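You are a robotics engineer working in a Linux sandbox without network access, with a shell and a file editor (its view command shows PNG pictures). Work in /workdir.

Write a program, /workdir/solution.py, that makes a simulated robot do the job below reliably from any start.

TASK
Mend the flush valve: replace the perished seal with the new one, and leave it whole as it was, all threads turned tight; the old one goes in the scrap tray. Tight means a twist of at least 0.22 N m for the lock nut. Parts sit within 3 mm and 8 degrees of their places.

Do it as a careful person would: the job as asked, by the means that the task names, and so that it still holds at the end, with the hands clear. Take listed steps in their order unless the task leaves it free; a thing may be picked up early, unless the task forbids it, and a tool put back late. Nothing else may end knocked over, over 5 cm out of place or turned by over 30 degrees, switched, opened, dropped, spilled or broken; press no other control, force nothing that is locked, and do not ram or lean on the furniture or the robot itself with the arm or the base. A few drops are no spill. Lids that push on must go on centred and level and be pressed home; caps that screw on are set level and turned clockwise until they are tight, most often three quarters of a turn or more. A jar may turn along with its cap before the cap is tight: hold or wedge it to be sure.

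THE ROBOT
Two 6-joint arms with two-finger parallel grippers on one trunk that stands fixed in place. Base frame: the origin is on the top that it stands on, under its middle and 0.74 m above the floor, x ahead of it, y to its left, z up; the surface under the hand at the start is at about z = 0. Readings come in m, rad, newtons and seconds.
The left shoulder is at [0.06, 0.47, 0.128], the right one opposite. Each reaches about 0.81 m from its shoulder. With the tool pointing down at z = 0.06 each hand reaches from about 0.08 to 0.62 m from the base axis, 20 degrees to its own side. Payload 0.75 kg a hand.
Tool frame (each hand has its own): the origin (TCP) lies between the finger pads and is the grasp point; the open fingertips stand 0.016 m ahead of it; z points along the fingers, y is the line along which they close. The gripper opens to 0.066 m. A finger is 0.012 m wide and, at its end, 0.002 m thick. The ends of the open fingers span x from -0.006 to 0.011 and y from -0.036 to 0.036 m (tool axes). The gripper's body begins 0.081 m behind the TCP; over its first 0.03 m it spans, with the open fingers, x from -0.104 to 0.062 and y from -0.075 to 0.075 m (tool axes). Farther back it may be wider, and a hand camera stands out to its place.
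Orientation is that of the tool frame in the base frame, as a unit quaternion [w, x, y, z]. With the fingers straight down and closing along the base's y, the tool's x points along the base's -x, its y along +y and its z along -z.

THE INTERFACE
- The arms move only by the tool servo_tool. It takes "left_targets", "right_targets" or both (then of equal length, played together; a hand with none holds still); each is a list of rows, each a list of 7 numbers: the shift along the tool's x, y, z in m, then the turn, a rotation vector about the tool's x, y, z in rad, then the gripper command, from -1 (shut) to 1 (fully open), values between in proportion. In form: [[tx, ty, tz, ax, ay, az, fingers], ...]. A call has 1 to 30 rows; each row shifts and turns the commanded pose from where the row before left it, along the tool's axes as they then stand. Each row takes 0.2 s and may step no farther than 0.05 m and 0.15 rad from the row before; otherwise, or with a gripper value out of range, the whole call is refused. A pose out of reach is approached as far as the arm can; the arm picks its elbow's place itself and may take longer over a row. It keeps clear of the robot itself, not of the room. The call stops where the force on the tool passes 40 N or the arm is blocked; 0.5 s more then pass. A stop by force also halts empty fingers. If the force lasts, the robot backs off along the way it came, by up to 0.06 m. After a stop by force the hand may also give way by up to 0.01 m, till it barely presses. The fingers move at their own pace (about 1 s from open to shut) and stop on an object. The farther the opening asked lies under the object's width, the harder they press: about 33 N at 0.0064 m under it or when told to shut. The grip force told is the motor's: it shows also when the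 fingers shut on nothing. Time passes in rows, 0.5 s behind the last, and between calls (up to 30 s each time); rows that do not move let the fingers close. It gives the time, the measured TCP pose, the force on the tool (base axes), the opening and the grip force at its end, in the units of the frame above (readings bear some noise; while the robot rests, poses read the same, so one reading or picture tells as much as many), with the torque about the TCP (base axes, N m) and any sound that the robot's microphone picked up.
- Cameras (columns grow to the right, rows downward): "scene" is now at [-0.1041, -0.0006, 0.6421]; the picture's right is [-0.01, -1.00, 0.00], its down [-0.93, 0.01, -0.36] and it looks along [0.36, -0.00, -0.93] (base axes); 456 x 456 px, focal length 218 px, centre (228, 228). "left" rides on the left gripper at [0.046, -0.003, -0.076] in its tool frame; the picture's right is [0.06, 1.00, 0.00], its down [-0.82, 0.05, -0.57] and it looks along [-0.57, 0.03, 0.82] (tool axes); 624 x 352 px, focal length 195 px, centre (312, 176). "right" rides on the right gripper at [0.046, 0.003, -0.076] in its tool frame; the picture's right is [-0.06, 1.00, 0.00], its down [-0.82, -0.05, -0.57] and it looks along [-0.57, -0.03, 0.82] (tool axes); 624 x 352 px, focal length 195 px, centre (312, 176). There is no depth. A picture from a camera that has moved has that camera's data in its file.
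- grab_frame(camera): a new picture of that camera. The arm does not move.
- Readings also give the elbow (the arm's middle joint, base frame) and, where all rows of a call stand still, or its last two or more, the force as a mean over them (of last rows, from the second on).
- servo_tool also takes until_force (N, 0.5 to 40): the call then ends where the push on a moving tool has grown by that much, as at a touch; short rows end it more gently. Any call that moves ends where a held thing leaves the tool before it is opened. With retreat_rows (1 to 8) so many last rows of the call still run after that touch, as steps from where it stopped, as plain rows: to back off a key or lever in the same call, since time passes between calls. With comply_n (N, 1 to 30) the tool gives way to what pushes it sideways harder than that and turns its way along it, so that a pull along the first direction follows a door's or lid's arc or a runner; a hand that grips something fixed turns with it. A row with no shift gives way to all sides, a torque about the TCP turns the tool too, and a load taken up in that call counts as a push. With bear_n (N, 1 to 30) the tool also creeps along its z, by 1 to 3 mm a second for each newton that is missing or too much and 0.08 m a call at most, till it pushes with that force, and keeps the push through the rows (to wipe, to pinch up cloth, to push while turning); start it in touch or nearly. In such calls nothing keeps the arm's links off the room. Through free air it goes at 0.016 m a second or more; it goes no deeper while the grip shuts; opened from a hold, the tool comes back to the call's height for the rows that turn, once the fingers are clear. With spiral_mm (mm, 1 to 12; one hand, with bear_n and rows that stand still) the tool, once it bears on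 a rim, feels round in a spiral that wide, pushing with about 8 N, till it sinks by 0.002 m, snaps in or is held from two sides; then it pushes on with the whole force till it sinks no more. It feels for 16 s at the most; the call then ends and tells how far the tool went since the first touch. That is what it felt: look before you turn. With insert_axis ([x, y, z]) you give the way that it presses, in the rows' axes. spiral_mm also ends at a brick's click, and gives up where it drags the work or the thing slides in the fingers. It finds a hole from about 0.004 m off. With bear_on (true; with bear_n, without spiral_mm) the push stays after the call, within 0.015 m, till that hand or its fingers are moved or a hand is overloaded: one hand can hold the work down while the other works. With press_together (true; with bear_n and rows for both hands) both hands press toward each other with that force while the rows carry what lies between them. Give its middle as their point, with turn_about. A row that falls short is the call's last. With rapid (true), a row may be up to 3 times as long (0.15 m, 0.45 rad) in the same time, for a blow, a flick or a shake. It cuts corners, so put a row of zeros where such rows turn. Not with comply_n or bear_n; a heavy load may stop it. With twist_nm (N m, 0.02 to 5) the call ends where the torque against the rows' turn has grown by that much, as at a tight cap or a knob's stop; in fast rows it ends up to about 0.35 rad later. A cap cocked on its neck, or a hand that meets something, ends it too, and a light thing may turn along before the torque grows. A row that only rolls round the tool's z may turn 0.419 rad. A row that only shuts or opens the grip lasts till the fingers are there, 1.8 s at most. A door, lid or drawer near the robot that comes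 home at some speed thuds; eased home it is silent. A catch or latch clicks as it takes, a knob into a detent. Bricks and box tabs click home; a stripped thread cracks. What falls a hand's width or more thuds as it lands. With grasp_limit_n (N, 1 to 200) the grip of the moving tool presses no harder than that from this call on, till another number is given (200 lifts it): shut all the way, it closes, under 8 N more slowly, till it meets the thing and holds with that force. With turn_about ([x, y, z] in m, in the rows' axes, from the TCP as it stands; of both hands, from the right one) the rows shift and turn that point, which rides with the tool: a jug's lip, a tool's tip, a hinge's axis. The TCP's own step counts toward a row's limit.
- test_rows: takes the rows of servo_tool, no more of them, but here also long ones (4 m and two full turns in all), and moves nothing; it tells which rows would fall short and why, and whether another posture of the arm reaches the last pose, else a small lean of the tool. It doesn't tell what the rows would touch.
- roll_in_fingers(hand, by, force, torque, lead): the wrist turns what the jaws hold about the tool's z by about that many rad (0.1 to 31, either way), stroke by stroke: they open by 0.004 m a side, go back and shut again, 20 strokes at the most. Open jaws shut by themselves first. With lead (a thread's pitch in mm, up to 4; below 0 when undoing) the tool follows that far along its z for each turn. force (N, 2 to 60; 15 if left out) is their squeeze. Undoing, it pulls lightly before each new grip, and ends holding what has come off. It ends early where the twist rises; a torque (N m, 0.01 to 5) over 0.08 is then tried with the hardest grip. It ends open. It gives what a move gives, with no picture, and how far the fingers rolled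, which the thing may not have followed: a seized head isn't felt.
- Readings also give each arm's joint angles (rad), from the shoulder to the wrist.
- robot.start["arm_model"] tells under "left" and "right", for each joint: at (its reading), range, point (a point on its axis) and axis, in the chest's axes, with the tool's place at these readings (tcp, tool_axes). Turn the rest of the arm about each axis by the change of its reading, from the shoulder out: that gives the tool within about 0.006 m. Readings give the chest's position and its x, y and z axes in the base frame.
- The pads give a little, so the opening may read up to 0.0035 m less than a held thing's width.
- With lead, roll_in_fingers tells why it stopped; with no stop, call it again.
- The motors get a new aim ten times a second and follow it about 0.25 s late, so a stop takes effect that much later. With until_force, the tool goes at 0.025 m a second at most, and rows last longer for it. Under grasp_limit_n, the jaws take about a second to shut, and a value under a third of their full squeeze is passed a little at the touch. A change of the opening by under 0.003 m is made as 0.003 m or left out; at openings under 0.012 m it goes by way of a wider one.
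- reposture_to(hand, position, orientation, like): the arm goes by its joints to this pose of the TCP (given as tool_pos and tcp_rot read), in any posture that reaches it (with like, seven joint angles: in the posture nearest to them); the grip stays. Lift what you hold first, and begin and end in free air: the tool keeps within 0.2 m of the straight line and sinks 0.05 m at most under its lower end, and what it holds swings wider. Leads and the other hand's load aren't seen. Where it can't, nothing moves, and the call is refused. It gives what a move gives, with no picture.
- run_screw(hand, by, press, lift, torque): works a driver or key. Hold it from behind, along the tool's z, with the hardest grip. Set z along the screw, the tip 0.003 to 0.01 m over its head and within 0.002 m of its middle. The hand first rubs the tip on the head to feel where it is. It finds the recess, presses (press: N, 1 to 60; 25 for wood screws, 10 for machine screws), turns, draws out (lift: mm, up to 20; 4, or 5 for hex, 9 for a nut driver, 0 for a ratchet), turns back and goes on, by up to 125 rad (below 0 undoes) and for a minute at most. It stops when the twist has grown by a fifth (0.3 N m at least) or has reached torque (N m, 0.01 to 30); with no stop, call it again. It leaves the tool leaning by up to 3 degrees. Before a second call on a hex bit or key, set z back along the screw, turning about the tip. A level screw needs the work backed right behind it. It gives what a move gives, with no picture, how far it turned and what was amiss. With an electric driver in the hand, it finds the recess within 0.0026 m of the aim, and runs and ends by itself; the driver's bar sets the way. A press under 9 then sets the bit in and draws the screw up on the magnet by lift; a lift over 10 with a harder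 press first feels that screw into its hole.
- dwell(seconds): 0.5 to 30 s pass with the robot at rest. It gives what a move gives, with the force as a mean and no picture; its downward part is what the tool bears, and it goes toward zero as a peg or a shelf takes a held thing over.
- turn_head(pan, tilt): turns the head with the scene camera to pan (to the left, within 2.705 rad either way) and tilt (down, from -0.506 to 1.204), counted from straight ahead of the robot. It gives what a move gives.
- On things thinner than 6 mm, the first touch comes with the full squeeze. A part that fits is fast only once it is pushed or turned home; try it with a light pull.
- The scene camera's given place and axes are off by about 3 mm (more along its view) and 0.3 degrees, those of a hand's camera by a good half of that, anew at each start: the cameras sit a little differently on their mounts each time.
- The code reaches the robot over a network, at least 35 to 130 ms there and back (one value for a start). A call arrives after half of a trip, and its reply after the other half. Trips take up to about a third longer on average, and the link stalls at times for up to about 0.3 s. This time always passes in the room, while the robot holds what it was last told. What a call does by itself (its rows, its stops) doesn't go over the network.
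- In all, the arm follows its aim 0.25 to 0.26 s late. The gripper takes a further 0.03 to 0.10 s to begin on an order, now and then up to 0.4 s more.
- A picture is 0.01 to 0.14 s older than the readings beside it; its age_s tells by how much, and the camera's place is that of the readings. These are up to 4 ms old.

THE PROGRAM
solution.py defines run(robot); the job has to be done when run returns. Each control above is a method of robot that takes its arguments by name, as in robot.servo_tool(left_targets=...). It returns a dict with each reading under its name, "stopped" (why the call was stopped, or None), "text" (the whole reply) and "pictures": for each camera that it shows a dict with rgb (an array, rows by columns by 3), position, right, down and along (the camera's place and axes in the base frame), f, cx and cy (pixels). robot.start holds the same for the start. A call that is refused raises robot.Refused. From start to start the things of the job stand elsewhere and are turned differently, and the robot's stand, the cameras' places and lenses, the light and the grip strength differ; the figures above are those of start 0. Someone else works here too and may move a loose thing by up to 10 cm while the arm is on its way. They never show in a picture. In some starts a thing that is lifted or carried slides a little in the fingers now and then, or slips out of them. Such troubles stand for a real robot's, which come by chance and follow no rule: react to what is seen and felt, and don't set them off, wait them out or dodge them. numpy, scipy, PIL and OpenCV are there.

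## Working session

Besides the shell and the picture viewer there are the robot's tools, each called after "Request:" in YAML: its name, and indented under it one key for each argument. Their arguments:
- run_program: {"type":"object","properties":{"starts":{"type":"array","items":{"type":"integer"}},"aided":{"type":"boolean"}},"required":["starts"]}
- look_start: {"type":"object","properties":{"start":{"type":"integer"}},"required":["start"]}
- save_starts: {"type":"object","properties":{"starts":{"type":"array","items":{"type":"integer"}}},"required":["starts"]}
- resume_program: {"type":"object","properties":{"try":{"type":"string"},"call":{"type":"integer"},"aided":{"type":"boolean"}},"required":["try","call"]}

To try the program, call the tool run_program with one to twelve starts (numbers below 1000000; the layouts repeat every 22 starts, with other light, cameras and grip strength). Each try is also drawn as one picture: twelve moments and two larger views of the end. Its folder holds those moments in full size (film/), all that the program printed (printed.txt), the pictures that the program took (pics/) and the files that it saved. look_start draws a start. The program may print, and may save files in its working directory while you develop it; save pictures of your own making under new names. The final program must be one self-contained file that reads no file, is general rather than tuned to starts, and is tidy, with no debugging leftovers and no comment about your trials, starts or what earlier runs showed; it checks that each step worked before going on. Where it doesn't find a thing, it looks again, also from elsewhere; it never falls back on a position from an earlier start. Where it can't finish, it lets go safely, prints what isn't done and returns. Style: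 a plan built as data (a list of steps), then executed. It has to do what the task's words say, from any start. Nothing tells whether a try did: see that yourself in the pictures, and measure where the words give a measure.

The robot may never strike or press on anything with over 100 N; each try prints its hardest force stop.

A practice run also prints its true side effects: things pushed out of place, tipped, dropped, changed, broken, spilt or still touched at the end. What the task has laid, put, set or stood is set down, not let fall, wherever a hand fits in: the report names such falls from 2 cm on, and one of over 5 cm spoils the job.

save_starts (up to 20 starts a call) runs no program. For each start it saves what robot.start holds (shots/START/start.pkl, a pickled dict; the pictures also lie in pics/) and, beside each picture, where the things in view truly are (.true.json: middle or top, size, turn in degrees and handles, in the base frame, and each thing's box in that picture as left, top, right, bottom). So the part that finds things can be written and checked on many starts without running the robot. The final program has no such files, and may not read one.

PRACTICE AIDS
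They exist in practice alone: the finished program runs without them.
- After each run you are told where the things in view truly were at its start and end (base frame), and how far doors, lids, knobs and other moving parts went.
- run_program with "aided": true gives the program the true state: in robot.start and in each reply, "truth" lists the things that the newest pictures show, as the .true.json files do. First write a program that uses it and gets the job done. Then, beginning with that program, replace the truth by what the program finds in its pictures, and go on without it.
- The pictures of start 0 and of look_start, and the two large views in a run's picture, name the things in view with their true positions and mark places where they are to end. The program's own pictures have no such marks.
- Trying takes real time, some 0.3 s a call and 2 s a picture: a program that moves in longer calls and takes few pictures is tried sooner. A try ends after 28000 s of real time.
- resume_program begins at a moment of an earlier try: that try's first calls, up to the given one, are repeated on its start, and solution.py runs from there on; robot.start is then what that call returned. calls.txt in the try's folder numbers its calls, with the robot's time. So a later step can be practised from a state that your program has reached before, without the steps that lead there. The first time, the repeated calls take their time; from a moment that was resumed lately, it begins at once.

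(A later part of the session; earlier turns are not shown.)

Request:
run_program:
  starts: [0,3,12,10,7,20]
  aided: true

```text
start 0: the program ran to its end; ended at 248 s after 179 calls; force stops 1, the hardest at 44 N; side effects: none; picture: runs/012_start0/film.png
truly, at the start (base frame, m): new seal middle [0.182, -0.066, 0.026], turned 61.0 degrees; valve cage middle [0.035, -0.15, 0.074], turned 90.0 degrees; half-flush float middle [0.035, -0.15, 0.126], turned 90.0 degrees; valve head middle [0.035, -0.15, 0.163], turned 90.0 degrees; lock nut middle [0.035, -0.15, 0.18], turned 90.0 degrees; scrap tray top [0.173, 0.067, 0.003], turned 74.0 degrees; seal peg middle [0.182, -0.066, 0.018], turned 61.0 degrees; flush valve stand middle [0.035, -0.15, 0.094], turned 90.0 degrees; filter mat middle [0.23, -0.57, 0.008], turned 93.0 degrees
truly, at the end (base frame, m): new seal middle [0.309, 0.03, 0.026], turned 12.0 degrees; lift tube middle [0.3, -0.43, 0.05], turned 35.0 degrees; valve cage middle [0.334, -0.338, 0.04], turned 51.0 degrees; half-flush float middle [0.234, -0.369, 0.012], turned 55.0 degrees; valve head middle [0.255, -0.286, 0.01], turned 73.0 degrees; lock nut middle [0.179, -0.292, 0.007], turned 41.0 degrees; perished seal middle [0.316, 0.026, 0.037], turned 66.0 degrees; scrap tray top [0.173, 0.067, 0.003], turned 74.0 degrees; filter mat middle [0.23, -0.57, 0.008], turned 93.0 degrees; flush valve stand middle [0.035, -0.15, 0.094], turned 90.0 degrees
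.2] F [ 1.6  1.2 -4. ] foot 149.6
[159 -1s]   load old seal ov0.90 sh0.66 su2 n88 grip [1.4 0.4 9.1] [37.2 -0.2] [  33.9 -148.7  148.7] y-103 t1.6 T(34 -150 149 y90 t0)
[159 -1s]   sight stand False ov0.44 sh0.37 su1 n131 moved [0. 0. 0.] [  33.5 -148.3   -0.3] y-103 t0.3 T(35 -150 0 y90 t0)
[160 213s]   move [  41.5 -147.8  205.6] miss [0.2 0.  0. ] F [ 0.5  0.7 -4.3] foot 199.7
[161 -1s]   load old seal ov0.99 sh0.82 su5 n88 grip [1.1 0.4 9.4] [36.3 -0.1] [  34.6 -147.9  199.3] y-103 t2.6 T(35 -150 200 y90 t0)
[161 -1s]   sight stand False ov0.41 sh0.35 su3 n102 moved [0. 0. 0.] [  33.5 -148.3   -0.3] y-103 t0.3 T(35 -150 0 y90 t0)
[162 218s]   move [307.9  -3.5  26.6] miss [-5.3  3.9 11.7] F [-6.3 -7.4 12.8] foot 31.9
[163 -1s]   load old seal ov0.98 sh0.76 su10 n89 grip [1.1 0.6 9.5] [35.4  0.2] [296.6   4.2  31.8] y-134 t2.4 T(298 1 35 y58 t1)
[164 219s]   move [307.7  -3.6  16.3] miss [-1.6  7.7 20.9] F [ 1.5  0.7 27.2] foot 30.6
[165 221s] STOPPED stopped in row 10 (right hand): the force on the tool passed its limit at 44 N (the readings are from after the stop); the commanded pose is now the measured one
[165 221s]   move* [307.7  -3.6  10.8] miss [-0.9  8.4 26.6] F [5.6 5.4 2.7] foot 30.8
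[167 224s]   move [306.7   5.3  72.7] miss [-1.  -1.3 -6.2] F [ 1.4  0.4 -4.1] 
[168 -1s]   sight old seal False ov0.50 sh0.32 su1 n105 moved [0. 0. 0.] [301.1   8.8   0. ] y-135 t0.0 T(301 3 25 y58 t14)
[168 -1s] LENIENT check old seal
[168 -1s] STEP 8 scrap old seal real 949 offsets [  3.7  -1.2   9.1   8.8 -13.5  -6.8] flex [ 0.   0.8 -2.  -2.4  8.1 -0. ] mount [ 0.   0.1 -0.4 -4.5  4.1 -0.1]
[169 230s]   move [ 300. -423.  320.] miss [-2.7 -2.8  1. ] F [5.5 1.9 4.7] 
[170 236s]   move [303.4   4.4  60. ] miss [ -1.    3.9 -10.2] F [-4.6 10.5 -0.7] 
[171 -1s]   sight old seal False ov0.27 sh0.19 su13 n98 moved [0. 0. 0.] [301.1   8.8   0. ] y-135 t0.0 T(309 0 26 y103 t16)
[171 -1s]   search old seal False  T(309 0 26 y103 t16)
[172 242s]   move [300. 423. 320.] miss [-3.9 -0.8  5.4] F [ 3.7 -2.5  2.2] 
[173 -1s]   search old seal False  T(316 26 26 y66 t16)
[175 -1s]   search old seal False  T(316 26 26 y66 t16)
[177 -1s]   search old seal False  T(316 26 26 y66 t16)
[178 248s]   move [ 300. -350.  260.] miss [-1.4  1.4  1. ] F [-5.1 -2.8 -3.5] 
[179 -1s]   search old seal True [ 133.6 -436.6    0. ] y-0 t0.0 T(316 26 26 y66 t16)
[179 -1s] TROUBLE the left hand cannot get there
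Not done: scrap old seal - the left hand cannot get there
[179 -1s] END real 1011

start 3: the program ran to its end; ended at 18 s after 17 calls; force stops 0; side effects: wr valve nut is still touched; picture: runs/012_start3/film.png
truly, at the start (base frame, m): new seal middle [0.179, 0.066, 0.026], turned 53.0 degrees; valve cage middle [0.085, -0.15, 0.074], turned 90.0 degrees; half-flush float middle [0.085, -0.15, 0.126], turned 90.0 degrees; valve head middle [0.085, -0.15, 0.163], turned 90.0 degrees; lock nut middle [0.085, -0.15, 0.18], turned 90.0 degrees; scrap tray top [0.103, 0.221, 0.003], turned 81.0 degrees; filter mat middle [0.28, -0.57, 0.008], turned 93.0 degrees
truly, at the end (base frame, m): new seal middle [0.179, 0.066, 0.026], turned 53.0 degrees; valve cage middle [0.089, -0.153, 0.075], turned 95.0 degrees; half-flush float middle [0.089, -0.153, 0.127], turned 95.0 degrees; valve head middle [0.089, -0.153, 0.163], turned 95.0 degrees; lock nut middle [0.089, -0.152, 0.18], turned 95.0 degrees; scrap tray top [0.103, 0.221, 0.003], turned 81.0 degrees; flush valve stand middle [0.089, -0.153, 0.095], turned 95.0 degrees; seal peg middle [0.179, 0.066, 0.018], turned 53.0 degrees; flush valve leaflet middle [-0.225, -0.154, 0.133], turned 105.0 degrees; scrap tray middle [0.103, 0.221, 0.014], turned 81.0 degrees
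[0 0s] mount right ov0.99 sh0.99 su4 n210 [ 43.9   3.9 -75.8]
[0 0s] mount left ov0.99 sh0.99 su1 n210 [ 45.9  -3.7 -76.1]
[0 0s] STEP 0 survey table real 0 offsets [ 0.  0. 10.  0.  0.  0.] flex [ 0.  0. -2.  0.  8.  0.] mount [0. 0. 0. 0. 0. 0.]
[1 -1s]   search stand True [  87.1 -152.3    0. ] y-0 t0.0 
[1 -1s]   search new seal True [177.7  64.7  24.3] y0 t0.0 T(179 66 24 y53 t0)
[1 -1s]   search tray True [ 99.9 219.7   0. ] y-98 t0.0 
[1 -1s] STEP 1 unscrew nut real 3 offsets [ 0.  0. 10.  0.  0.  0.] flex [ 0.  0. -2.  0.  8.  0.] mount [0. 0. 0. 0. 0. 0.]
[2 5s]   move [  87.1 -152.3  236. ] miss [ 1.  -0.1 -6.2] F [-0.4 -7.1 -3.8] 
[3 -1s]   sight stand True ov0.98 sh0.71 su3 n516 moved [-7.9 -0.3  1.2] [  89.  -153.5    0. ] y-3 t0.0 T(85 -150 0 y90 t0)
[4 6s]   move [  89.1 -153.6  216. ] miss [0.9 0.7 1.1] F [-0.1  8.   3.5] 
[5 -1s]   sight stand True ov0.96 sh0.70 su3 n507 moved [-0.4 -0.  -0.4] [  88.8 -153.3    0. ] y-2 t0.0 T(85 -150 0 y90 t0)
[6 8s]   move [  88.9 -153.3  191. ] miss [-0.3 -0.6  0.4] F [-0.5  1.5  3.7] 
[7 -1s]   sight stand True ov0.94 sh0.69 su1 n480 moved [ 0.1 -0.4  0.2] [  88.9 -153.5    0. ] y-2 t0.0 T(85 -150 0 y90 t0)
[7 -1s]   settle 0 calls [-0.3 -0.2  0.2] -> [-0.3 -0.2  0.2] lean [-4.7 -1.7  9.9]
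[9 -1s]   sight stand True ov0.97 sh0.70 su5 n475 moved [ 0.1 -0.6 -0.4] [  88.9 -153.6    0. ] y-2 t0.0 T(85 -150 0 y90 t0)
[9 -1s]   gauge nut True ov0.92 sh0.67 su2 n88 z 173.0 -> 172.3 T(85 -150 173 y90 t0)
[10 11s]   move [  89.  -153.5  190.3] miss [ 0.5 -1.9 -0.9] F [ 1.4  0.4 -3. ] 
[11 12s]   move [  89.  -153.5  190.3] miss [ 0.1  0.1 -0.3] F [ 0.6 -5.7 -2.5] 
[11 12s]   settle 2 calls [ 0.7 -0.3 -3.1] -> [ 0.1  0.1 -0.3] lean [ 2.5 -1.3  2. ]
[12 13s]   take nut w 0.03 gf 27.0 F [-0.2 -5.4  0.4] T [11. 28. -4.]
[13 14s]   move* [  88.1 -152.6  185.7] miss [0.  0.1 5. ] F [ 0.9  0.9 12.6] foot 173.3
[14 15s]   roll -0.250 {'pace': 0.06} got -0.225 F [-1.1  2.4 11.2] T [-17.   7. -48.] w 0.0302
[15 -1s]   load nut ov0.94 sh0.66 su4 n70 grip [-3.8 -0.4 16.9] [1.9 0.1] [  88.4 -153.5  172.5] y11 t0.7 T(85 -150 173 y90 t0)
[15 -1s]   sight stand True ov0.98 sh0.70 su3 n345 moved [-0.8  0.  -0.5] [  88.2 -153.5   -0.2] y-2 t0.0 T(85 -150 0 y90 t0)
[17 18s] STOPPED stopped in row 4 (right hand): the held thing left the tool; the commanded pose is now the measured one
[17 18s] TROUBLE the nut slipped out of the fingers
Not done: unscrew nut - the nut slipped out of the fingers
[17 18s] END real 112

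start 12: the program ran to its end; ended at 584 s after 452 calls; force stops 0; side effects: none; picture: runs/012_start12/film.png
truly, at the start (base frame, m): new seal middle [0.205, 0.111, 0.026], turned 126.0 degrees; valve cage middle [0.135, -0.1, 0.074], turned 90.0 degrees; half-flush float middle [0.135, -0.1, 0.126], turned 90.0 degrees; valve head middle [0.135, -0.1, 0.163], turned 90.0 degrees; lock nut middle [0.135, -0.1, 0.18], turned 90.0 degrees; scrap tray top [0.188, 0.266, 0.003], turned 100.0 degrees; seal peg middle [0.205, 0.111, 0.018], turned 126.0 degrees; flush valve stand middle [0.135, -0.1, 0.094], turned 90.0 degrees; scrap tray middle [0.188, 0.266, 0.014], turned 100.0 degrees; spare peg middle [0.02, 0.32, 0.018], turned 90.0 degrees
truly, at the end (base frame, m): new seal middle [0.136, -0.101, 0.058], turned 144.0 degrees; valve cage middle [0.135, -0.101, 0.074], turned 30.0 degrees; half-flush float middle [0.136, -0.1, 0.126], turned 90.0 degrees; valve head middle [0.135, -0.1, 0.163], turned 91.0 degrees; lock nut middle [0.135, -0.1, 0.18], turned -122.0 degrees; perished seal middle [0.188, 0.266, 0.005], turned 145.0 degrees; scrap tray top [0.188, 0.266, 0.003], turned 100.0 degrees; filter mat middle [0.33, -0.52, 0.008], turned 93.0 degrees; scrap tray middle [0.188, 0.266, 0.014], turned 100.0 degrees; spare peg middle [0.02, 0.32, 0.018], turned 90.0 degrees

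[429 557s]   move* [133.2 -98.8 190. ] miss [-0.1 -0.3  1.5] F [0.8 3.6 8.4] foot 173.0
[431 565s] STOPPED stopped in row 6 (right hand): the torque grew by the amount asked; the commanded pose is now the measured one
[431 565s]   roll 5.766 {'pace': 0.1, 'twist_nm': 0.15} got 3.465 F [-0.9  2.9  4.5] T [-14.   3. -41.] w 0.0298
[431 565s] STEP 16 tighten nut real 2515 offsets [-2.4  2.   6.4  2.1 16.1 16.6] flex [ 0.   0.3 -1.5 -5.7  8.9 -0. ] mount [ 0.4 -0.1 -0.1 -0.2 -0.1  0.2]
[434 -1s]   sight stand True ov0.95 sh0.65 su2 n485 moved [0.7 0.  0.5] [133.3 -98.1   0.5] y-0 t0.2 T(135 -100 0 y90 t0)
[434 -1s]   gauge nut True ov0.93 sh0.61 su1 n87 z 173.0 -> 172.6 T(135 -100 173 y-121 t0)
[435 568s]   move [133.4 -98.9 191.1] miss [-0.3 -0.3 -1.8] F [-1.8 -5.2 -2.1] 
[436 569s]   move [133.4 -98.9 191.1] miss [-0.3  0.   1.1] F [-1.  -3.9 -2.2] 
[436 569s]   settle 2 calls [0.6 1.2 0.1] -> [-0.3  0.   1.1] lean [ 0.4 -1.   8.6]
[437 570s]   take nut w 0.0301 gf 27.2 F [-1.4 -5.4  0.6] T [  6. -29.   2.]
[438 571s]   move* [133.5 -98.8 186.5] miss [-0.7  0.3  5.2] F [ 1.   1.  12.7] foot 173.3
[439 572s]   roll 0.015 {} got 0.001 F [-1.5 -6.   9.6] T [-12.  -8.  21.] w 0.0301
[440 572s]   roll 0.015 {} got 0.009 F [-1.  -5.1 11.3] T [-15.   1.  23.] w 0.0301
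[441 573s]   roll 0.015 {} got 0.021 F [ 0.9 -1.7 13.5] T [-26.   5.  27.] w 0.0301
[442 574s]   roll 0.015 {} got 0.009 F [ 1.1 -0.3 14.7] T [-25.   1.  33.] w 0.0301
[443 575s]   roll 0.015 {} got 0.017 F [ 1.6  0.6 14.2] T [-27.   6.  38.] w 0.0301
[444 576s]   roll 0.015 {} got 0.014 F [ 0.7 -0.6 12.9] T [-24.   8.  43.] w 0.0301
[445 576s]   roll 0.015 {} got 0.006 F [ 0.6 -4.8  7.3] T [ 2. -5. 49.] w 0.0301
[446 577s]   roll 0.015 {} got 0.014 F [-0.6 -6.   9.9] T [ 1. -6. 51.] w 0.0301
[447 -1s]   load nut ov0.93 sh0.65 su1 n67 grip [ 1.  -0.  18.7] [1. 0.] [132.5 -98.8 173. ] y-6 t1.4 T(135 -100 173 y-122 t0)
[447 -1s]   sight stand True ov0.93 sh0.63 su0 n350 moved [-1.  -0.1 -0.3] [132.4 -98.1   0.3] y-0 t0.3 T(135 -100 0 y90 t0)
[449 579s] STEP 17 clear hands real 2615 offsets [-2.4  1.9  6.1  2.  16.1 16.7] flex [ 0.   0.3 -1.4 -5.7  8.7 -0. ] mount [ 0.4 -0.1 -0.1 -0.3 -0.   0.2]
[450 580s]   move [133.8 -98.4 233. ] miss [-0.  -0.1 -1. ] F [-0.7  0.5 -4.1] 
[451 -1s]   sight stand True ov0.94 sh0.64 su5 n540 moved [ 0.5  0.3 -0.2] [132.6 -98.    0.2] y-0 t0.3 T(135 -100 0 y90 t0)
[452 584s]   move [ 300.1 -423.1  320. ] miss [ 7.7  4.1 -1.9] F [-4.   0.4 -5.5] 
[452 584s] END real 2628

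start 10: the program ran to its end; ended at 548 s after 431 calls; force stops 0; side effects: none; picture: runs/012_start10/film.png
truly, at the start (base frame, m): new seal middle [0.259, 0.019, 0.026], turned 77.0 degrees; valve cage middle [0.135, -0.15, 0.074], turned 90.0 degrees; half-flush float middle [0.135, -0.15, 0.126], turned 90.0 degrees; valve head middle [0.135, -0.15, 0.163], turned 90.0 degrees; lock nut middle [0.135, -0.15, 0.18], turned 90.0 degrees; scrap tray top [0.049, 0.148, 0.003], turned 87.0 degrees; filter mat middle [0.33, -0.57, 0.008], turned 93.0 degrees; flush valve stand middle [0.135, -0.15, 0.094], turned 90.0 degrees
truly, at the end (base frame, m): new seal middle [0.136, -0.149, 0.058], turned 86.0 degrees; valve cage middle [0.136, -0.149, 0.074], turned 92.0 degrees; half-flush float middle [0.136, -0.149, 0.126], turned 93.0 degrees; valve head middle [0.135, -0.15, 0.163], turned 125.0 degrees; lock nut middle [0.135, -0.15, 0.18], turned -106.0 degrees; perished seal middle [0.049, 0.155, 0.005], turned 129.0 degrees; scrap tray top [0.05, 0.154, 0.003], turned 87.0 degrees; filter mat middle [0.33, -0.57, 0.008], turned 93.0 degrees; flush valve stand middle [0.135, -0.15, 0.094], turned 90.0 degrees; spare peg middle [0.02, 0.27, 0.018], turned 90.0 degrees
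  -1. -11.]
[405 526s]   move* [ 136.8 -148.9  186.8] miss [-0.  -0.2  4.6] F [ 0.  -0.8 15.3] foot 172.5
[406 526s]   roll 0.015 {} got 0.000 F [-0.7 -1.  15.6] T [-26.  23.   2.] w 0.0309
[407 527s]   roll 0.015 {} got 0.003 F [-0.6 -3.6 13.4] T [-10.  12.  42.] w 0.0309
[408 528s]   roll 0.015 {} got 0.012 F [-0.9 -4.7 13.7] T [-10.   8.  41.] w 0.0309
[409 528s]   roll 0.015 {} got 0.019 F [-0.2 -4.6 13.7] T [-4. -4. 42.] w 0.0309
[410 529s]   roll 0.015 {} got 0.007 F [ 0.6 -2.2 13.5] T [-9. -8. 42.] w 0.0309
[411 530s]   roll 0.015 {} got 0.018 F [ 0.5 -0.9 13.8] T [-23.  -6.  43.] w 0.0309
[412 531s]   roll 0.015 {} got 0.016 F [-1.  -5.9 11.4] T [  8. -10.  38.] w 0.0309
[413 532s]   roll 0.015 {} got 0.022 F [ 0.3  1.2 14.8] T [-25.  12.  33.] w 0.0309
[414 532s]   roll 0.015 {} got 0.007 F [-0.2 -2.6 11. ] T [ 1. -8. 40.] w 0.0309
[415 533s]   roll 0.015 {} got 0.016 F [ 0.8 -2.4  9.6] T [ 7. -8. 38.] w 0.0309
[416 534s]   roll 0.015 {} got 0.016 F [ 0.4 -3.8  9.8] T [ 3. -8. 37.] w 0.0309
[417 535s]   roll 0.015 {} got 0.024 F [ 0.5 -3.1  8.9] T [ 2. 11. 36.] w 0.0309
[418 535s]   roll 0.015 {} got 0.009 F [ 0.1 -3.8 10.5] T [ 6. -9. 33.] w 0.0309
[419 536s]   roll 0.015 {} got 0.021 F [ 1.4  1.  10.8] T [-10.  17.  32.] w 0.0309
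[420 537s]   roll 0.015 {} got 0.014 F [ 0.6 -3.2  9.1] T [11. -7. 35.] w 0.0309
[421 538s]   roll 0.015 {} got 0.012 F [ 0.9 -3.4  9.4] T [ 5.  5. 34.] w 0.0307
[422 538s]   roll 0.015 {} got 0.009 F [ 0.9  0.4 13.6] T [-20.   4.  37.] w 0.0307
[423 539s]   roll 0.015 {} got 0.019 F [ 0.7  1.3 13. ] T [-24.   8.  38.] w 0.0307
[424 540s]   roll 0.015 {} got 0.017 F [ 1.6  1.5 13.2] T [-29.  16.  35.] w 0.0307
[425 541s]   roll 0.015 {} got 0.009 F [ 1.  -3.6 11.1] T [11.  9. 38.] w 0.0307
[426 -1s]   load nut ov0.90 sh0.56 su2 n68 grip [ 1.   0.1 17. ] [ 0.2 -0.1] [ 137.1 -148.6  172.7] y-16 t1.3 T(135 -150 173 y-106 t0)
[426 -1s]   sight stand True ov0.96 sh0.65 su0 n349 moved [ 0.1  0.4 -0.5] [ 137.1 -148.     0. ] y-0 t0.2 T(135 -150 0 y90 t0)
[428 542s] STEP 17 clear hands real 2583 offsets [ -9.    3.5   2.1  18.3   1.  -76.1] flex [ 0.  -0.1 -1.3 -2.5  8.3 -0. ] mount [ 0.4  0.1 -0.1  0.1  0.8 -0.3]
[429 544s]   move [ 139.7 -149.   233. ] miss [-0.4 -1.6 -2.2] F [ 0.6 -0.2 -4.3] 
[430 -1s]   sight stand True ov0.93 sh0.65 su1 n532 moved [-0.1 -0.1 -0.3] [ 137.  -148.    -0.2] y-0 t0.2 T(135 -150 0 y90 t0)
[431 548s]   move [ 300.1 -423.1  320. ] miss [ 6.   1.9 -1.6] F [-4.2 -0.8 -5.2] 
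[431 548s] END real 2595

start 7: the program ran to its end; ended at 555 s after 416 calls; force stops 0; side effects: none; picture: runs/012_start7/film.png
truly, at the start (base frame, m): new seal middle [0.156, -0.064, 0.026], turned 80.0 degrees; valve cage middle [0.035, -0.15, 0.074], turned 90.0 degrees; half-flush float middle [0.035, -0.15, 0.126], turned 90.0 degrees; valve head middle [0.035, -0.15, 0.163], turned 90.0 degrees; lock nut middle [0.035, -0.15, 0.18], turned 90.0 degrees; scrap tray top [0.166, 0.156, 0.003], turned 82.0 degrees; filter mat middle [0.23, -0.57, 0.008], turned 93.0 degrees; flush valve stand middle [0.035, -0.15, 0.094], turned 90.0 degrees
truly, at the end (base frame, m): new seal middle [0.036, -0.15, 0.058], turned 81.0 degrees; valve cage middle [0.036, -0.15, 0.074], turned 26.0 degrees; half-flush float middle [0.036, -0.151, 0.126], turned 27.0 degrees; valve head middle [0.036, -0.151, 0.163], turned 28.0 degrees; lock nut middle [0.035, -0.15, 0.18], turned -95.0 degrees; perished seal middle [0.164, 0.156, 0.005], turned 114.0 degrees; scrap tray top [0.166, 0.156, 0.003], turned 82.0 degrees; filter mat middle [0.23, -0.57, 0.008], turned 93.0 degrees; scrap tray middle [0.166, 0.156, 0.014], turned 82.0 degrees
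T [  7.  14. -10.]
[390 531s]   move* [  32.8 -149.   186.6] miss [ 0.  -0.3  4.5] F [-1.4 -1.8 15.8] foot 172.4
[391 532s]   roll 0.015 {} got -0.002 F [-0.3 -3.7 14.1] T [-15.  -4.  -1.] w 0.0307
[392 532s]   roll 0.015 {} got 0.000 F [ 0.1 -3.1 14.6] T [-26.   8.  47.] w 0.0307
[393 533s]   roll 0.015 {} got 0.014 F [ 1.2 -2.8 12.6] T [-27.  -2.  50.] w 0.0307
[394 534s]   roll 0.015 {} got 0.017 F [ 1.6 -1.3 14.4] T [-24.   3.  45.] w 0.0307
[395 535s]   roll 0.015 {} got 0.011 F [ 0.1 -2.  15.8] T [-26.   4.  45.] w 0.0307
[396 536s]   roll 0.015 {} got 0.019 F [ 1.1 -1.1 15. ] T [-23.   2.  41.] w 0.0307
[397 536s]   roll 0.015 {} got 0.012 F [ 0.6  0.9 14.9] T [-30.   3.  40.] w 0.031
[398 537s]   roll 0.015 {} got 0.019 F [ 2.  -1.9 11.9] T [-14.   5.  43.] w 0.031
[399 538s]   roll 0.015 {} got 0.011 F [ 0.6 -1.7 13. ] T [-12.   4.  45.] w 0.031
[400 539s]   roll 0.015 {} got 0.019 F [ 0.6 -1.2 11.6] T [-13.   5.  44.] w 0.031
[401 540s]   roll 0.015 {} got 0.016 F [ 2.3 -1.4 12.3] T [-16.  11.  40.] w 0.031
[402 540s]   roll 0.015 {} got 0.012 F [ 1.1 -2.4 10.6] T [ 6.  9. 42.] w 0.031
[403 541s]   roll 0.015 {} got 0.023 F [ 1.2 -1.8  9.6] T [ 1.  9. 45.] w 0.031
[404 542s]   roll 0.015 {} got 0.012 F [ 0.1  0.2 11.2] T [-12.  12.  37.] w 0.031
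[405 543s]   roll 0.015 {} got 0.012 F [ 2.2 -2.3 10. ] T [ 4.  4. 35.] w 0.0307
[406 544s]   roll 0.015 {} got 0.016 F [ 1.3  0.  10.2] T [-4.  3. 32.] w 0.0307
[407 544s]   roll 0.015 {} got 0.014 F [ 1.3 -2.9 10.8] T [ 4.  9. 36.] w 0.0307
[408 545s]   roll 0.015 {} got 0.014 F [ 0.4 -5.1 11.3] T [ 6. 15. 33.] w 0.0307
[409 546s]   roll 0.015 {} got 0.017 F [ 0.8  0.6 13.5] T [-24.   7.  34.] w 0.0307
[410 547s]   roll 0.015 {} got 0.014 F [ 1.1  0.2 13.2] T [-20.   8.  35.] w 0.0307
[411 -1s]   load nut ov0.87 sh0.60 su3 n67 grip [ 1.2  0.2 16.7] [ 0.2 -0.1] [  32.6 -149.4  173. ] y-15 t1.2 T(35 -150 173 y-96 t0)
[411 -1s]   sight stand True ov0.94 sh0.71 su0 n328 moved [ 0.2  0.1 -0.2] [  32.4 -149.3    0.4] y0 t0.4 T(35 -150 0 y90 t0)
[413 549s] STEP 17 clear hands real 2576 offsets [-0.5 -2.9 10.5 20.9 -4.7 13.5] flex [ 0.   0.2 -0.8 -1.9  8.9  0. ] mount [ 0.4  0.1 -0.5 -0.2  1.6 -0. ]
[414 550s]   move [  35.2 -149.   233. ] miss [ 0.3  0.9 -0.4] F [-0.1  0.4 -3. ] 
[415 -1s]   sight stand True ov0.95 sh0.70 su5 n541 moved [ 0.2  0.5 -0.1] [  32.6 -149.     0.4] y0 t0.2 T(35 -150 0 y90 t0)
[416 555s]   move [ 300.  -422.9  320. ] miss [ 6.4  5.2 -2.7] F [-4.1 -0.3 -4.8] 
[416 555s] END real 2589

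start 20: the program ran to its end; ended at 192 s after 143 calls; force stops 0; side effects: wr lifter is still touched; picture: runs/012_start20/film.png
truly, at the start (base frame, m): new seal middle [0.11, 0.129, 0.026], turned 122.0 degrees; valve cage middle [0.135, -0.1, 0.074], turned 90.0 degrees; half-flush float middle [0.135, -0.1, 0.126], turned 90.0 degrees; valve head middle [0.135, -0.1, 0.163], turned 90.0 degrees; lock nut middle [0.135, -0.1, 0.18], turned 90.0 degrees; scrap tray top [0.207, 0.271, 0.003], turned 92.0 degrees; flush valve stand middle [0.135, -0.1, 0.094], turned 90.0 degrees; seal peg middle [0.11, 0.129, 0.018], turned 122.0 degrees; scrap tray middle [0.207, 0.271, 0.014], turned 92.0 degrees; spare peg middle [0.02, 0.32, 0.018], turned 90.0 degrees
truly, at the end (base frame, m): new seal middle [0.11, 0.129, 0.026], turned 122.0 degrees; lift tube middle [0.137, -0.096, 0.116], turned 91.0 degrees; valve cage middle [0.354, -0.224, 0.04], turned 57.0 degrees; half-flush float middle [0.024, -0.259, 0.012], turned 115.0 degrees; valve head middle [0.262, -0.251, 0.01], turned 63.0 degrees; lock nut middle [0.168, -0.292, 0.007], turned 12.0 degrees; perished seal middle [0.137, -0.096, 0.058], turned 95.0 degrees; scrap tray top [0.207, 0.271, 0.003], turned 92.0 degrees; flush valve stand middle [0.137, -0.096, 0.094], turned 95.0 degrees; seal peg middle [0.11, 0.129, 0.018], turned 122.0 degrees; flush valve leaflet middle [-0.186, -0.135, 0.133], turned 93.0 degrees; scrap tray middle [0.207, 0.271, 0.014], turned 92.0 degrees; spare peg middle [0.02, 0.32, 0.018], turned 90.0 degrees
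.70 su1 n594 moved [-0.3 -0.4 -0.4] [142.  -94.3  -0.2] y7 t0.1 T(137 -96 0 y95 t0)
[121 167s]   move [141.9 -94.4 141.8] miss [0.1 2.  0.9] F [0.4 0.3 3.2] 
[122 -1s]   sight stand True ov0.94 sh0.69 su6 n499 moved [0.7 0.6 1. ] [142.4 -93.7  -0.1] y6 t0.1 T(137 -96 0 y95 t0)
[123 168s]   move [142.1 -94.1 116.9] miss [ 0.  -0.7  0.4] F [-0.3  0.4  2. ] 
[124 -1s]   sight stand True ov0.88 sh0.65 su1 n423 moved [ 0.1 -0.  -0. ] [142.4 -93.8  -0.1] y6 t0.1 T(137 -96 0 y95 t0)
[124 -1s]   settle 0 calls [-0.1 -0.5  0.4] -> [-0.1 -0.5  0.4] lean [ 4.8 -5.5  1.8]
[125 169s]   take cage w 0.0457 gf 28.2 F [-0.6  1.3  5.6] T [-12. -15. -11.]
[126 170s]   move [142.2 -93.9 136.3] miss [-0.9 -0.8 -2.1] F [ 0.   0.2 -3.8] foot 51.6
[127 174s]   move [141.8 -92.8 282.5] miss [ 0.3  0.1 -0.1] F [-1.6 -7.9 -5.5] foot 199.7
[128 178s]   move [ 362.  -224.2  102.6] miss [ 2.7 -1.   0. ] F [-4.9 -4.5 -0.3] foot 20.0
[129 -1s]   load cage ov0.97 sh0.78 su0 n146 grip [-0.8  0.1 82.8] [0.1 0. ] [ 364.9 -223.5   19.9] y-33 t0.8 T(358 -226 18 y56 t1)
[130 179s]   move [ 361.6 -224.5   86.8] miss [-0.3  2.5  0.6] F [ 0.9 -0.5  1.5] foot 4.6
[131 180s]   move* [ 361.6 -224.5   81.3] miss [-1.   2.   2.5] F [0.5 1.1 8.5] foot 1.0
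[133 182s]   move [ 359.9 -223.6  116.6] miss [-0.6 -0.6 -1.1] F [-1.   0.4 -3.5] 
[134 -1s]   sight cage True ov0.94 sh0.84 su1 n185 moved [-0.8  0.1  0. ] [ 360.6 -221.9   -0. ] y-32 t0.1 T(354 -224 0 y57 t0)
[134 -1s] STEP 6 take_off tube real 841 offsets [ -5.3  -3.5  11.   24.2 -32.1  24.9] flex [ 0.   0.  -3.8 -0.2  9.1  0. ] mount [-0.  -0.1 -0.2 -1.6  1.2  0.2]
[135 186s]   move [142.2 -94.1 230. ] miss [-2.1 -0.4  2.1] F [-1.2 -6.6 -3.5] 
[136 -1s]   sight stand True ov0.97 sh0.70 su1 n584 moved [-0.2 -0.2 -0.5] [142.4 -94.   -0.3] y7 t0.1 T(137 -96 0 y95 t0)
[137 187s]   move [142.1 -94.1 174.5] miss [2.7 0.5 0.7] F [0.1 0.2 3.5] 
[138 -1s]   sight stand True ov0.94 sh0.71 su6 n535 moved [0.3 0.6 0.5] [142.6 -93.7  -0.2] y7 t0.1 T(137 -96 0 y95 t0)
[139 189s]   move [142.3 -94.4 149.6] miss [-0.7 -1.  -0.6] F [0.8 0.2 3.4] 
[140 -1s]   sight stand True ov0.92 sh0.71 su3 n526 moved [0.5 0.1 0.2] [142.8 -93.6  -0.2] y7 t0.2 T(137 -96 0 y95 t0)
[141 190s]   settle 1 calls [-0.9 -1.  -0.7] -> [-0.4 -0.5 -1.1] lean [ 4.9 -7.8  9.7]
[142 191s]   take tube w 0.0253 gf 28.7 F [-0.4  2.4  0.4] T [-11.   5.   2.]
[143 192s] TROUBLE the tube slipped out of the fingers
Not done: take_off tube - the tube slipped out of the fingers
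[143 192s] END real 871
```

```bash
cd /workdir; grep -n "STEP\|LENIENT\|STOPPED\|SOUND\|TROUBLE\|False" runs/012_start12/printed.txt | cut -c1-170; sed -n '/STEP 1 /,/STEP 2 /p' runs/012_start12/printed.txt | cut -c1-170
```

```text
3:[0 0s] STEP 0 survey table real 0 offsets [ 0.  0. 10.  0.  0.  0.] flex [ 0.  0. -2.  0.  8.  0.] mount [0. 0. 0. 0. 0. 0.]
9:[3 -1s] STEP 1 unscrew nut real 21 offsets [ 0.  0. 10.  0.  0.  0.] flex [ 0.  0. -2.  0.  8.  0.] mount [0. 0. 0. 0. 0. 0.]
66:[66 98s] STEP 2 take_off nut real 496 offsets [-7.3  1.5 14.  -1.  16.4 15.4] flex [ 0.  -0.2 -2.1  0.2  8.4  0. ] mount [ 0.3 -0.1 -0.1 -0.2  0.2  0.2]
76:[76 -1s] STEP 3 take_off head real 546 offsets [-6.   0.4 12.3 -1.1 16.7 15.6] flex [ 0.  -0.  -1.8  0.2  8.4  0. ] mount [ 0.3 -0.1 -0.2 -0.2  0.1  0.2]
93:[94 -1s] STEP 4 take_off float real 628 offsets [-6.6  1.3 13.   0.2 17.1 23.1] flex [ 0.  -0.1 -1.9  0.6  8.5  0. ] mount [ 0.3 -0.1 -0.3 -0.2  0.4  0.2]
112:[112 -1s] STEP 5 take_off cage real 703 offsets [-7.4  0.5 13.3  1.6 15.6 18.2] flex [ 0.   0.1 -2.   0.4  8.5  0. ] mount [ 0.3 -0.1 -0.4 -0.2  0.3  0.2]
130:[131 -1s] STEP 6 take_off tube real 786 offsets [-7.5  0.7 14.   2.8 16.5 10.1] flex [ 0.   0.1 -2.5  0.4  8.5  0. ] mount [ 0.3 -0.1 -0.3 -0.2  0.3  0.2]
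148:[148 -1s] STEP 7 pass_over old seal real 869 offsets [-8.   0.1 15.   3.2 15.6 -9.8] flex [ 0.   0.4 -2.8  0.7  8.5  0. ] mount [ 0.3 -0.1 -0.5 -0.1  0.1  0.2]
179:[176 -1s] STEP 8 scrap old seal real 983 offsets [-8.2  1.9 11.8  3.7 16.8 14.3] flex [ 0.   0.2 -2.5 -2.5  9.5 -0. ] mount [ 0.3 -0.1 -0.3  0.1  0.   0.2]
199:[195 258s] STEP 9 fit new seal real 1085 offsets [-2.5  3.1 10.6  3.4 16.9 14.6] flex [ 0.   0.1 -2.5 -3.6  9.7 -0. ] mount [ 0.3 -0.1 -0.2  0.1  0.1  0.2]
201:[197 -1s]   sight new seal False ov0.20 sh0.17 su3 n105 moved [0. 0. 0.] [215.2 115.3   0. ] y0 t0.0 T(205 111 24 y126 t0)
218:[212 -1s]   sight stand False ov0.00 sh0.00 su5 n0 moved [0. 0. 0.] [132.6 -98.1   0. ] y-1 t0.3 T(135 -100 0 y90 t0)
219:[212 -1s]   search stand False  T(135 -100 0 y90 t0)
221:[214 -1s]   search stand False  
222:[216 -1s]   search stand False  
223:[218 -1s]   search stand False  
226:[220 -1s]   search stand False  T(135 -100 0 y90 t0)
245:[235 312s] STEP 10 fit tube real 1285 offsets [-2.3  2.3  9.5  3.1 16.8 16.1] flex [ 0.   0.3 -2.3 -3.6 10.3 -0. ] mount [ 0.3 -0.1 -0.2  0.   0.   0.2]
268:[257 338s] STOPPED stopped in row 8 (right hand): the force on the tool changed by as much as was asked; the commanded pose now lies on the row's line, as far along a
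278:[265 350s] STEP 11 fit cage real 1430 offsets [-2.2  2.9  9.5  2.2 17.3 15.9] flex [ 0.   0.3 -2.5 -5.9 10.1 -0. ] mount [ 0.4 -0.1 -0.2 -0.2 -0.2  0.2]
303:[286 379s] STEP 12 fit float real 1553 offsets [-2.4  3.1  8.6  2.3 17.3 16.7] flex [ 0.   0.3 -2.3 -5.5  9.7 -0. ] mount [ 0.4 -0.1 -0.2 -0.2 -0.3  0.2]
329:[311 408s] STEP 13 fit head real 1664 offsets [-2.3  2.5  7.4  2.4 16.8 16.4] flex [ 0.   0.3 -1.8 -5.5  9.5 -0. ] mount [ 0.4 -0.1 -0.2 -0.2 -0.2  0.2]
351:[331 430s] STOPPED stopped in row 6 (right hand): the force on the tool changed by as much as was asked; the commanded pose now lies on the row's line, as far along a
359:[337 437s] STEP 14 fit nut real 1804 offsets [-2.4  1.9  6.6  2.3 16.3 16.3] flex [ 0.   0.3 -1.6 -5.6  9.1 -0. ] mount [ 0.4 -0.1 -0.  -0.2 -0.2  0.2]
381:[358 464s] STEP 15 screw_on nut real 1919 offsets [-2.5  2.2  6.2  2.3 16.4 16.3] flex [ 0.   0.3 -1.5 -5.8  9.  -0. ] mount [ 0.4 -0.1 -0.  -0.2 -0.4  0.2]
433:[431 565s] STOPPED stopped in row 6 (right hand): the torque grew by the amount asked; the commanded pose is now the measured one
435:[431 565s] STEP 16 tighten nut real 2515 offsets [-2.4  2.   6.4  2.1 16.1 16.6] flex [ 0.   0.3 -1.5 -5.7  8.9 -0. ] mount [ 0.4 -0.1 -0.1 -0.2 -0.1  0.2]
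453:[449 579s] STEP 17 clear hands real 2615 offsets [-2.4  1.9  6.1  2.  16.1 16.7] flex [ 0.   0.3 -1.4 -5.7  8.7 -0. ] mount [ 0.4 -0.1 -0.1 -0.3 -0.   0.2]
[3 -1s] STEP 1 unscrew nut real 21 offsets [ 0.  0. 10.  0.  0.  0.] flex [ 0.  0. -2.  0.  8.  0.] mount [0. 0. 0. 0. 0. 0.]
[4 12s]   move [138.4 -99.5 236. ] miss [-5.2  2.5  0.4] F [-1.2 -7.8 -4.5] 
[5 -1s]   sight stand True ov0.94 sh0.64 su2 n546 moved [-5.   3.8  0.2] [135.7 -99.9  -0. ] y0 t0.0 T(135 -100 0 y90 t0)
[6 13s]   move [ 135.7 -100.   216. ] miss [0.5 2.5 0.4] F [1.1 8.8 2.3] 
[7 -1s]   sight stand True ov0.95 sh0.62 su0 n523 moved [0.2 0.1 0.1] [135.7 -99.9  -0. ] y1 t0.0 T(135 -100 0 y90 t0)
[8 15s]   move [ 135.6 -100.   191. ] miss [ 0.7 -0.3  0.8] F [0.4 8.  1.6] 
[9 -1s]   sight stand True ov0.94 sh0.62 su8 n497 moved [-0.3  0.1  0.9] [ 135.6 -100.1   -0. ] y0 t0.0 T(135 -100 0 y90 t0)
[10 15s]   settle 1 calls [ 0.9 -0.3 -0.2] -> [-0.4 -0.  -0.2] lean [  0.4   6.2 -19.2]
[12 -1s]   sight stand True ov0.93 sh0.60 su3 n499 moved [ 0.  -0.4  0.2] [ 135.6 -100.5   -0. ] y-0 t0.0 T(135 -100 0 y90 t0)
[12 -1s]   gauge nut True ov0.95 sh0.63 su1 n87 z 173.0 -> 172.7 T(135 -100 173 y90 t0)
[17 22s]   settle 5 calls [-1.   0.9 -0.2] -> [ 0.4  2.1 -0.1] lean [ 7.4  2.5 -4.4]
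[18 23s]   take nut w 0.031 gf 29.3 F [-0.5  1.5  0.7] T [-8. 17.  5.]
[19 24s]   move* [135.7 -99.6 186.5] miss [0.1 0.3 4.4] F [ 0.1  1.2 12.7] foot 173.1
[20 25s]   roll -0.250 {'pace': 0.06} got -0.227 F [-2.1 -1.5  7.1] T [  7.   9. -41.] w 0.0301
[21 -1s]   load nut ov0.96 sh0.63 su2 n69 grip [-2.7 -0.1 17.4] [ 1.1 -0.1] [ 135.5 -100.4  172.2] y13 t0.3 T(135 -100 173 y90 t0)
[21 -1s]   sight stand True ov0.94 sh0.57 su1 n329 moved [-0.3 -0.3 -0.1] [ 135.3 -100.7   -0. ] y-0 t0.0 T(135 -100 0 y90 t0)
[23 30s]   roll -5.567 {} got -5.549 F [0.3 2.5 1.8] T [-17.  20. -10.] w 0.0301
[26 -1s]   sight stand True ov0.94 sh0.58 su1 n485 moved [-0.4  0.3  0.1] [ 134.9 -100.4    0. ] y0 t0.0 T(135 -100 0 y90 t0)
[26 -1s]   gauge nut True ov0.97 sh0.54 su1 n87 z 173.8 -> 174.1 T(135 -100 174 y43 t0)
[27 35s]   move [ 135.  -100.2  192.1] miss [ 1.5 -0.8  0.4] F [-0.9 -7.4 -3.4] 
[28 36s]   move [ 135.  -100.2  192.1] miss [2.  1.5 0.6] F [ 0.5 -2.5 -0.5] 
[29 36s]   move [ 135.  -100.2  192.1] miss [ 1.1 -1.  -1.1] F [2.2 8.9 1.2] 
[30 37s]   move [ 135.  -100.2  192.1] miss [-0.7  0.   1.7] F [ 0.5 -1.7 -4.1] 
[31 38s]   move [ 135.  -100.2  192.1] miss [1.1 1.  0.5] F [-0.7 -0.6  1.5] 
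[31 38s]   settle 5 calls [ 1.   1.5 -1.1] -> [1.1 1.  0.5] lean [ 6.2 -2.4 -0.8]
[32 39s]   take nut w 0.0301 gf 32.6 F [-1.1 -1.1  3.6] T [-9. 15. 10.]
[33 43s]   roll -5.787 {} got -5.770 F [0.3 0.7 5.2] T [-18.   0.  -6.] w 0.0301
[36 -1s]   sight stand True ov0.93 sh0.58 su1 n470 moved [-0.4 -0.1 -0.1] [ 134.5 -100.5   -0. ] y-0 t0.1 T(135 -100 0 y90 t0)
[36 -1s]   gauge nut True ov0.99 sh0.58 su0 n87 z 175.2 -> 175.1 T(135 -100 175 y14 t0)
[37 49s]   move [ 134.9 -100.1  193. ] miss [-0.4 -0.9 -1.6] F [ 0.9  2.5 -1.7] 
[38 49s]   move [ 134.9 -100.1  193. ] miss [-0.1  0.2 -0.5] F [ 1.   2.7 -0.7] 
[38 49s]   settle 2 calls [ 0.8  1.  -2.4] -> [-0.1  0.2 -0.5] lean [-0.1  0.3  6. ]
[39 50s]   take nut w 0.0301 gf 27.3 F [ 0.9  3.7 -0.2] T [-14.  23.   5.]
[40 54s]   roll -5.775 {} got -5.769 F [ 1.2  5.1 -0.4] T [ -5.  12. -12.] w 0.0301
[43 -1s]   sight stand True ov0.94 sh0.56 su1 n443 moved [ 0.6 -0.1 -0.1] [ 135.  -100.5   -0.1] y-0 t0.1 T(135 -100 0 y90 t0)
[43 -1s]   gauge nut True ov0.93 sh0.56 su242 n87 z 176.2 -> 176.2 T(135 -100 176 y-15 t0)
[45 61s]   settle 2 calls [0.1 1.  0.8] -> [-0.   0.2  0.7] lean [ 7.2  0.1 -9. ]
[46 62s]   take nut w 0.0301 gf 32.3 F [ 1.1 -0.8  0.4] T [ 2. 31.  8.]
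[47 66s]   roll -5.794 {} got -5.779 F [1.3 3.9 1.7] T [-4. 28. -8.] w 0.0301
[50 -1s]   sight stand True ov0.93 sh0.59 su0 n444 moved [-0.1  0.3  0.1] [ 134.9 -100.2   -0. ] y-1 t0.1 T(135 -100 0 y90 t0)
[50 -1s]   gauge nut True ov0.98 sh0.67 su2 n88 z 177.3 -> 177.4 T(135 -100 177 y-43 t0)
[50 -1s]   settle 0 calls [ 0.2 -0.4  0.4] -> [ 0.2 -0.4  0.4] lean [ 6.9 -0.9 -0. ]
[51 72s]   take nut w 0.0301 gf 27.1 F [-0.9 -1.8  0.2] T [8. 1. 4.]
[52 75s]   roll -5.792 {} got -5.777 F [1.  1.9 2.5] T [ 9. 31. -9.] w 0.0301
[55 -1s]   sight stand True ov0.95 sh0.58 su1 n445 moved [-0.  -0.5 -0.1] [ 134.9 -100.7   -0.1] y-1 t0.1 T(135 -100 0 y90 t0)
[55 -1s]   gauge nut True ov1.00 sh0.63 su0 n88 z 178.6 -> 178.5 T(135 -100 179 y-72 t0)
[55 -1s]   settle 0 calls [-0.2  0.   0.2] -> [-0.2  0.   0.2] lean [9.5 1.7 0. ]
[56 82s]   take nut w 0.0298 gf 32.6 F [2.  3.2 1.7] T [-4. 10. 10.]
[57 85s]   roll -5.787 {} got -5.763 F [ 0.4 -0.1  1.3] T [11. 20. -6.] w 0.0298
[58 86s]   move* [ 135.6 -100.3  200.3] miss [-0.1 -0.4 -3. ] F [  0.   -4.  -11.6] foot 179.2
[62 -1s]   sight stand True ov0.94 sh0.59 su2 n445 moved [ 0.8 -0.   0.3] [ 135.6 -100.8    0.1] y-1 t0.1 T(135 -100 0 y90 t0)
[62 -1s]   gauge nut True ov1.00 sh0.61 su0 n88 z 179.7 -> 179.8 T(135 -100 180 y-102 t0)
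[62 -1s]   settle 0 calls [-0.3 -0.   0. ] -> [-0.3 -0.   0. ] lean [13.3  0.9  0. ]
[63 93s]   take nut w 0.0301 gf 26.4 F [1.6 4.2 0.1] T [-8. -4.  3.]
[64 96s]   roll -5.796 {} got -5.785 F [ 0.5 -0.9 -0.1] T [ 4. -2. -3.] w 0.0301
[65 97s]   move* [ 135.5 -100.5  201. ] miss [0.1 0.3 1.2] F [-1.1 -6.3 -4.7] foot 184.2
[66 98s]   move* [ 135.6 -100.2  205.2] miss [-0.1 -0.6 -0. ] F [-0.4 -4.  -3.4] foot 187.1
[66 98s] STEP 2 take_off nut real 496 offsets [-7.3  1.5 14.  -1.  16.4 15.4] flex [ 0.  -0.2 -2.1  0.2  8.4  0. ] mount [ 0.3 -0.1 -0.1 -0.2  0.2  0.2]
```

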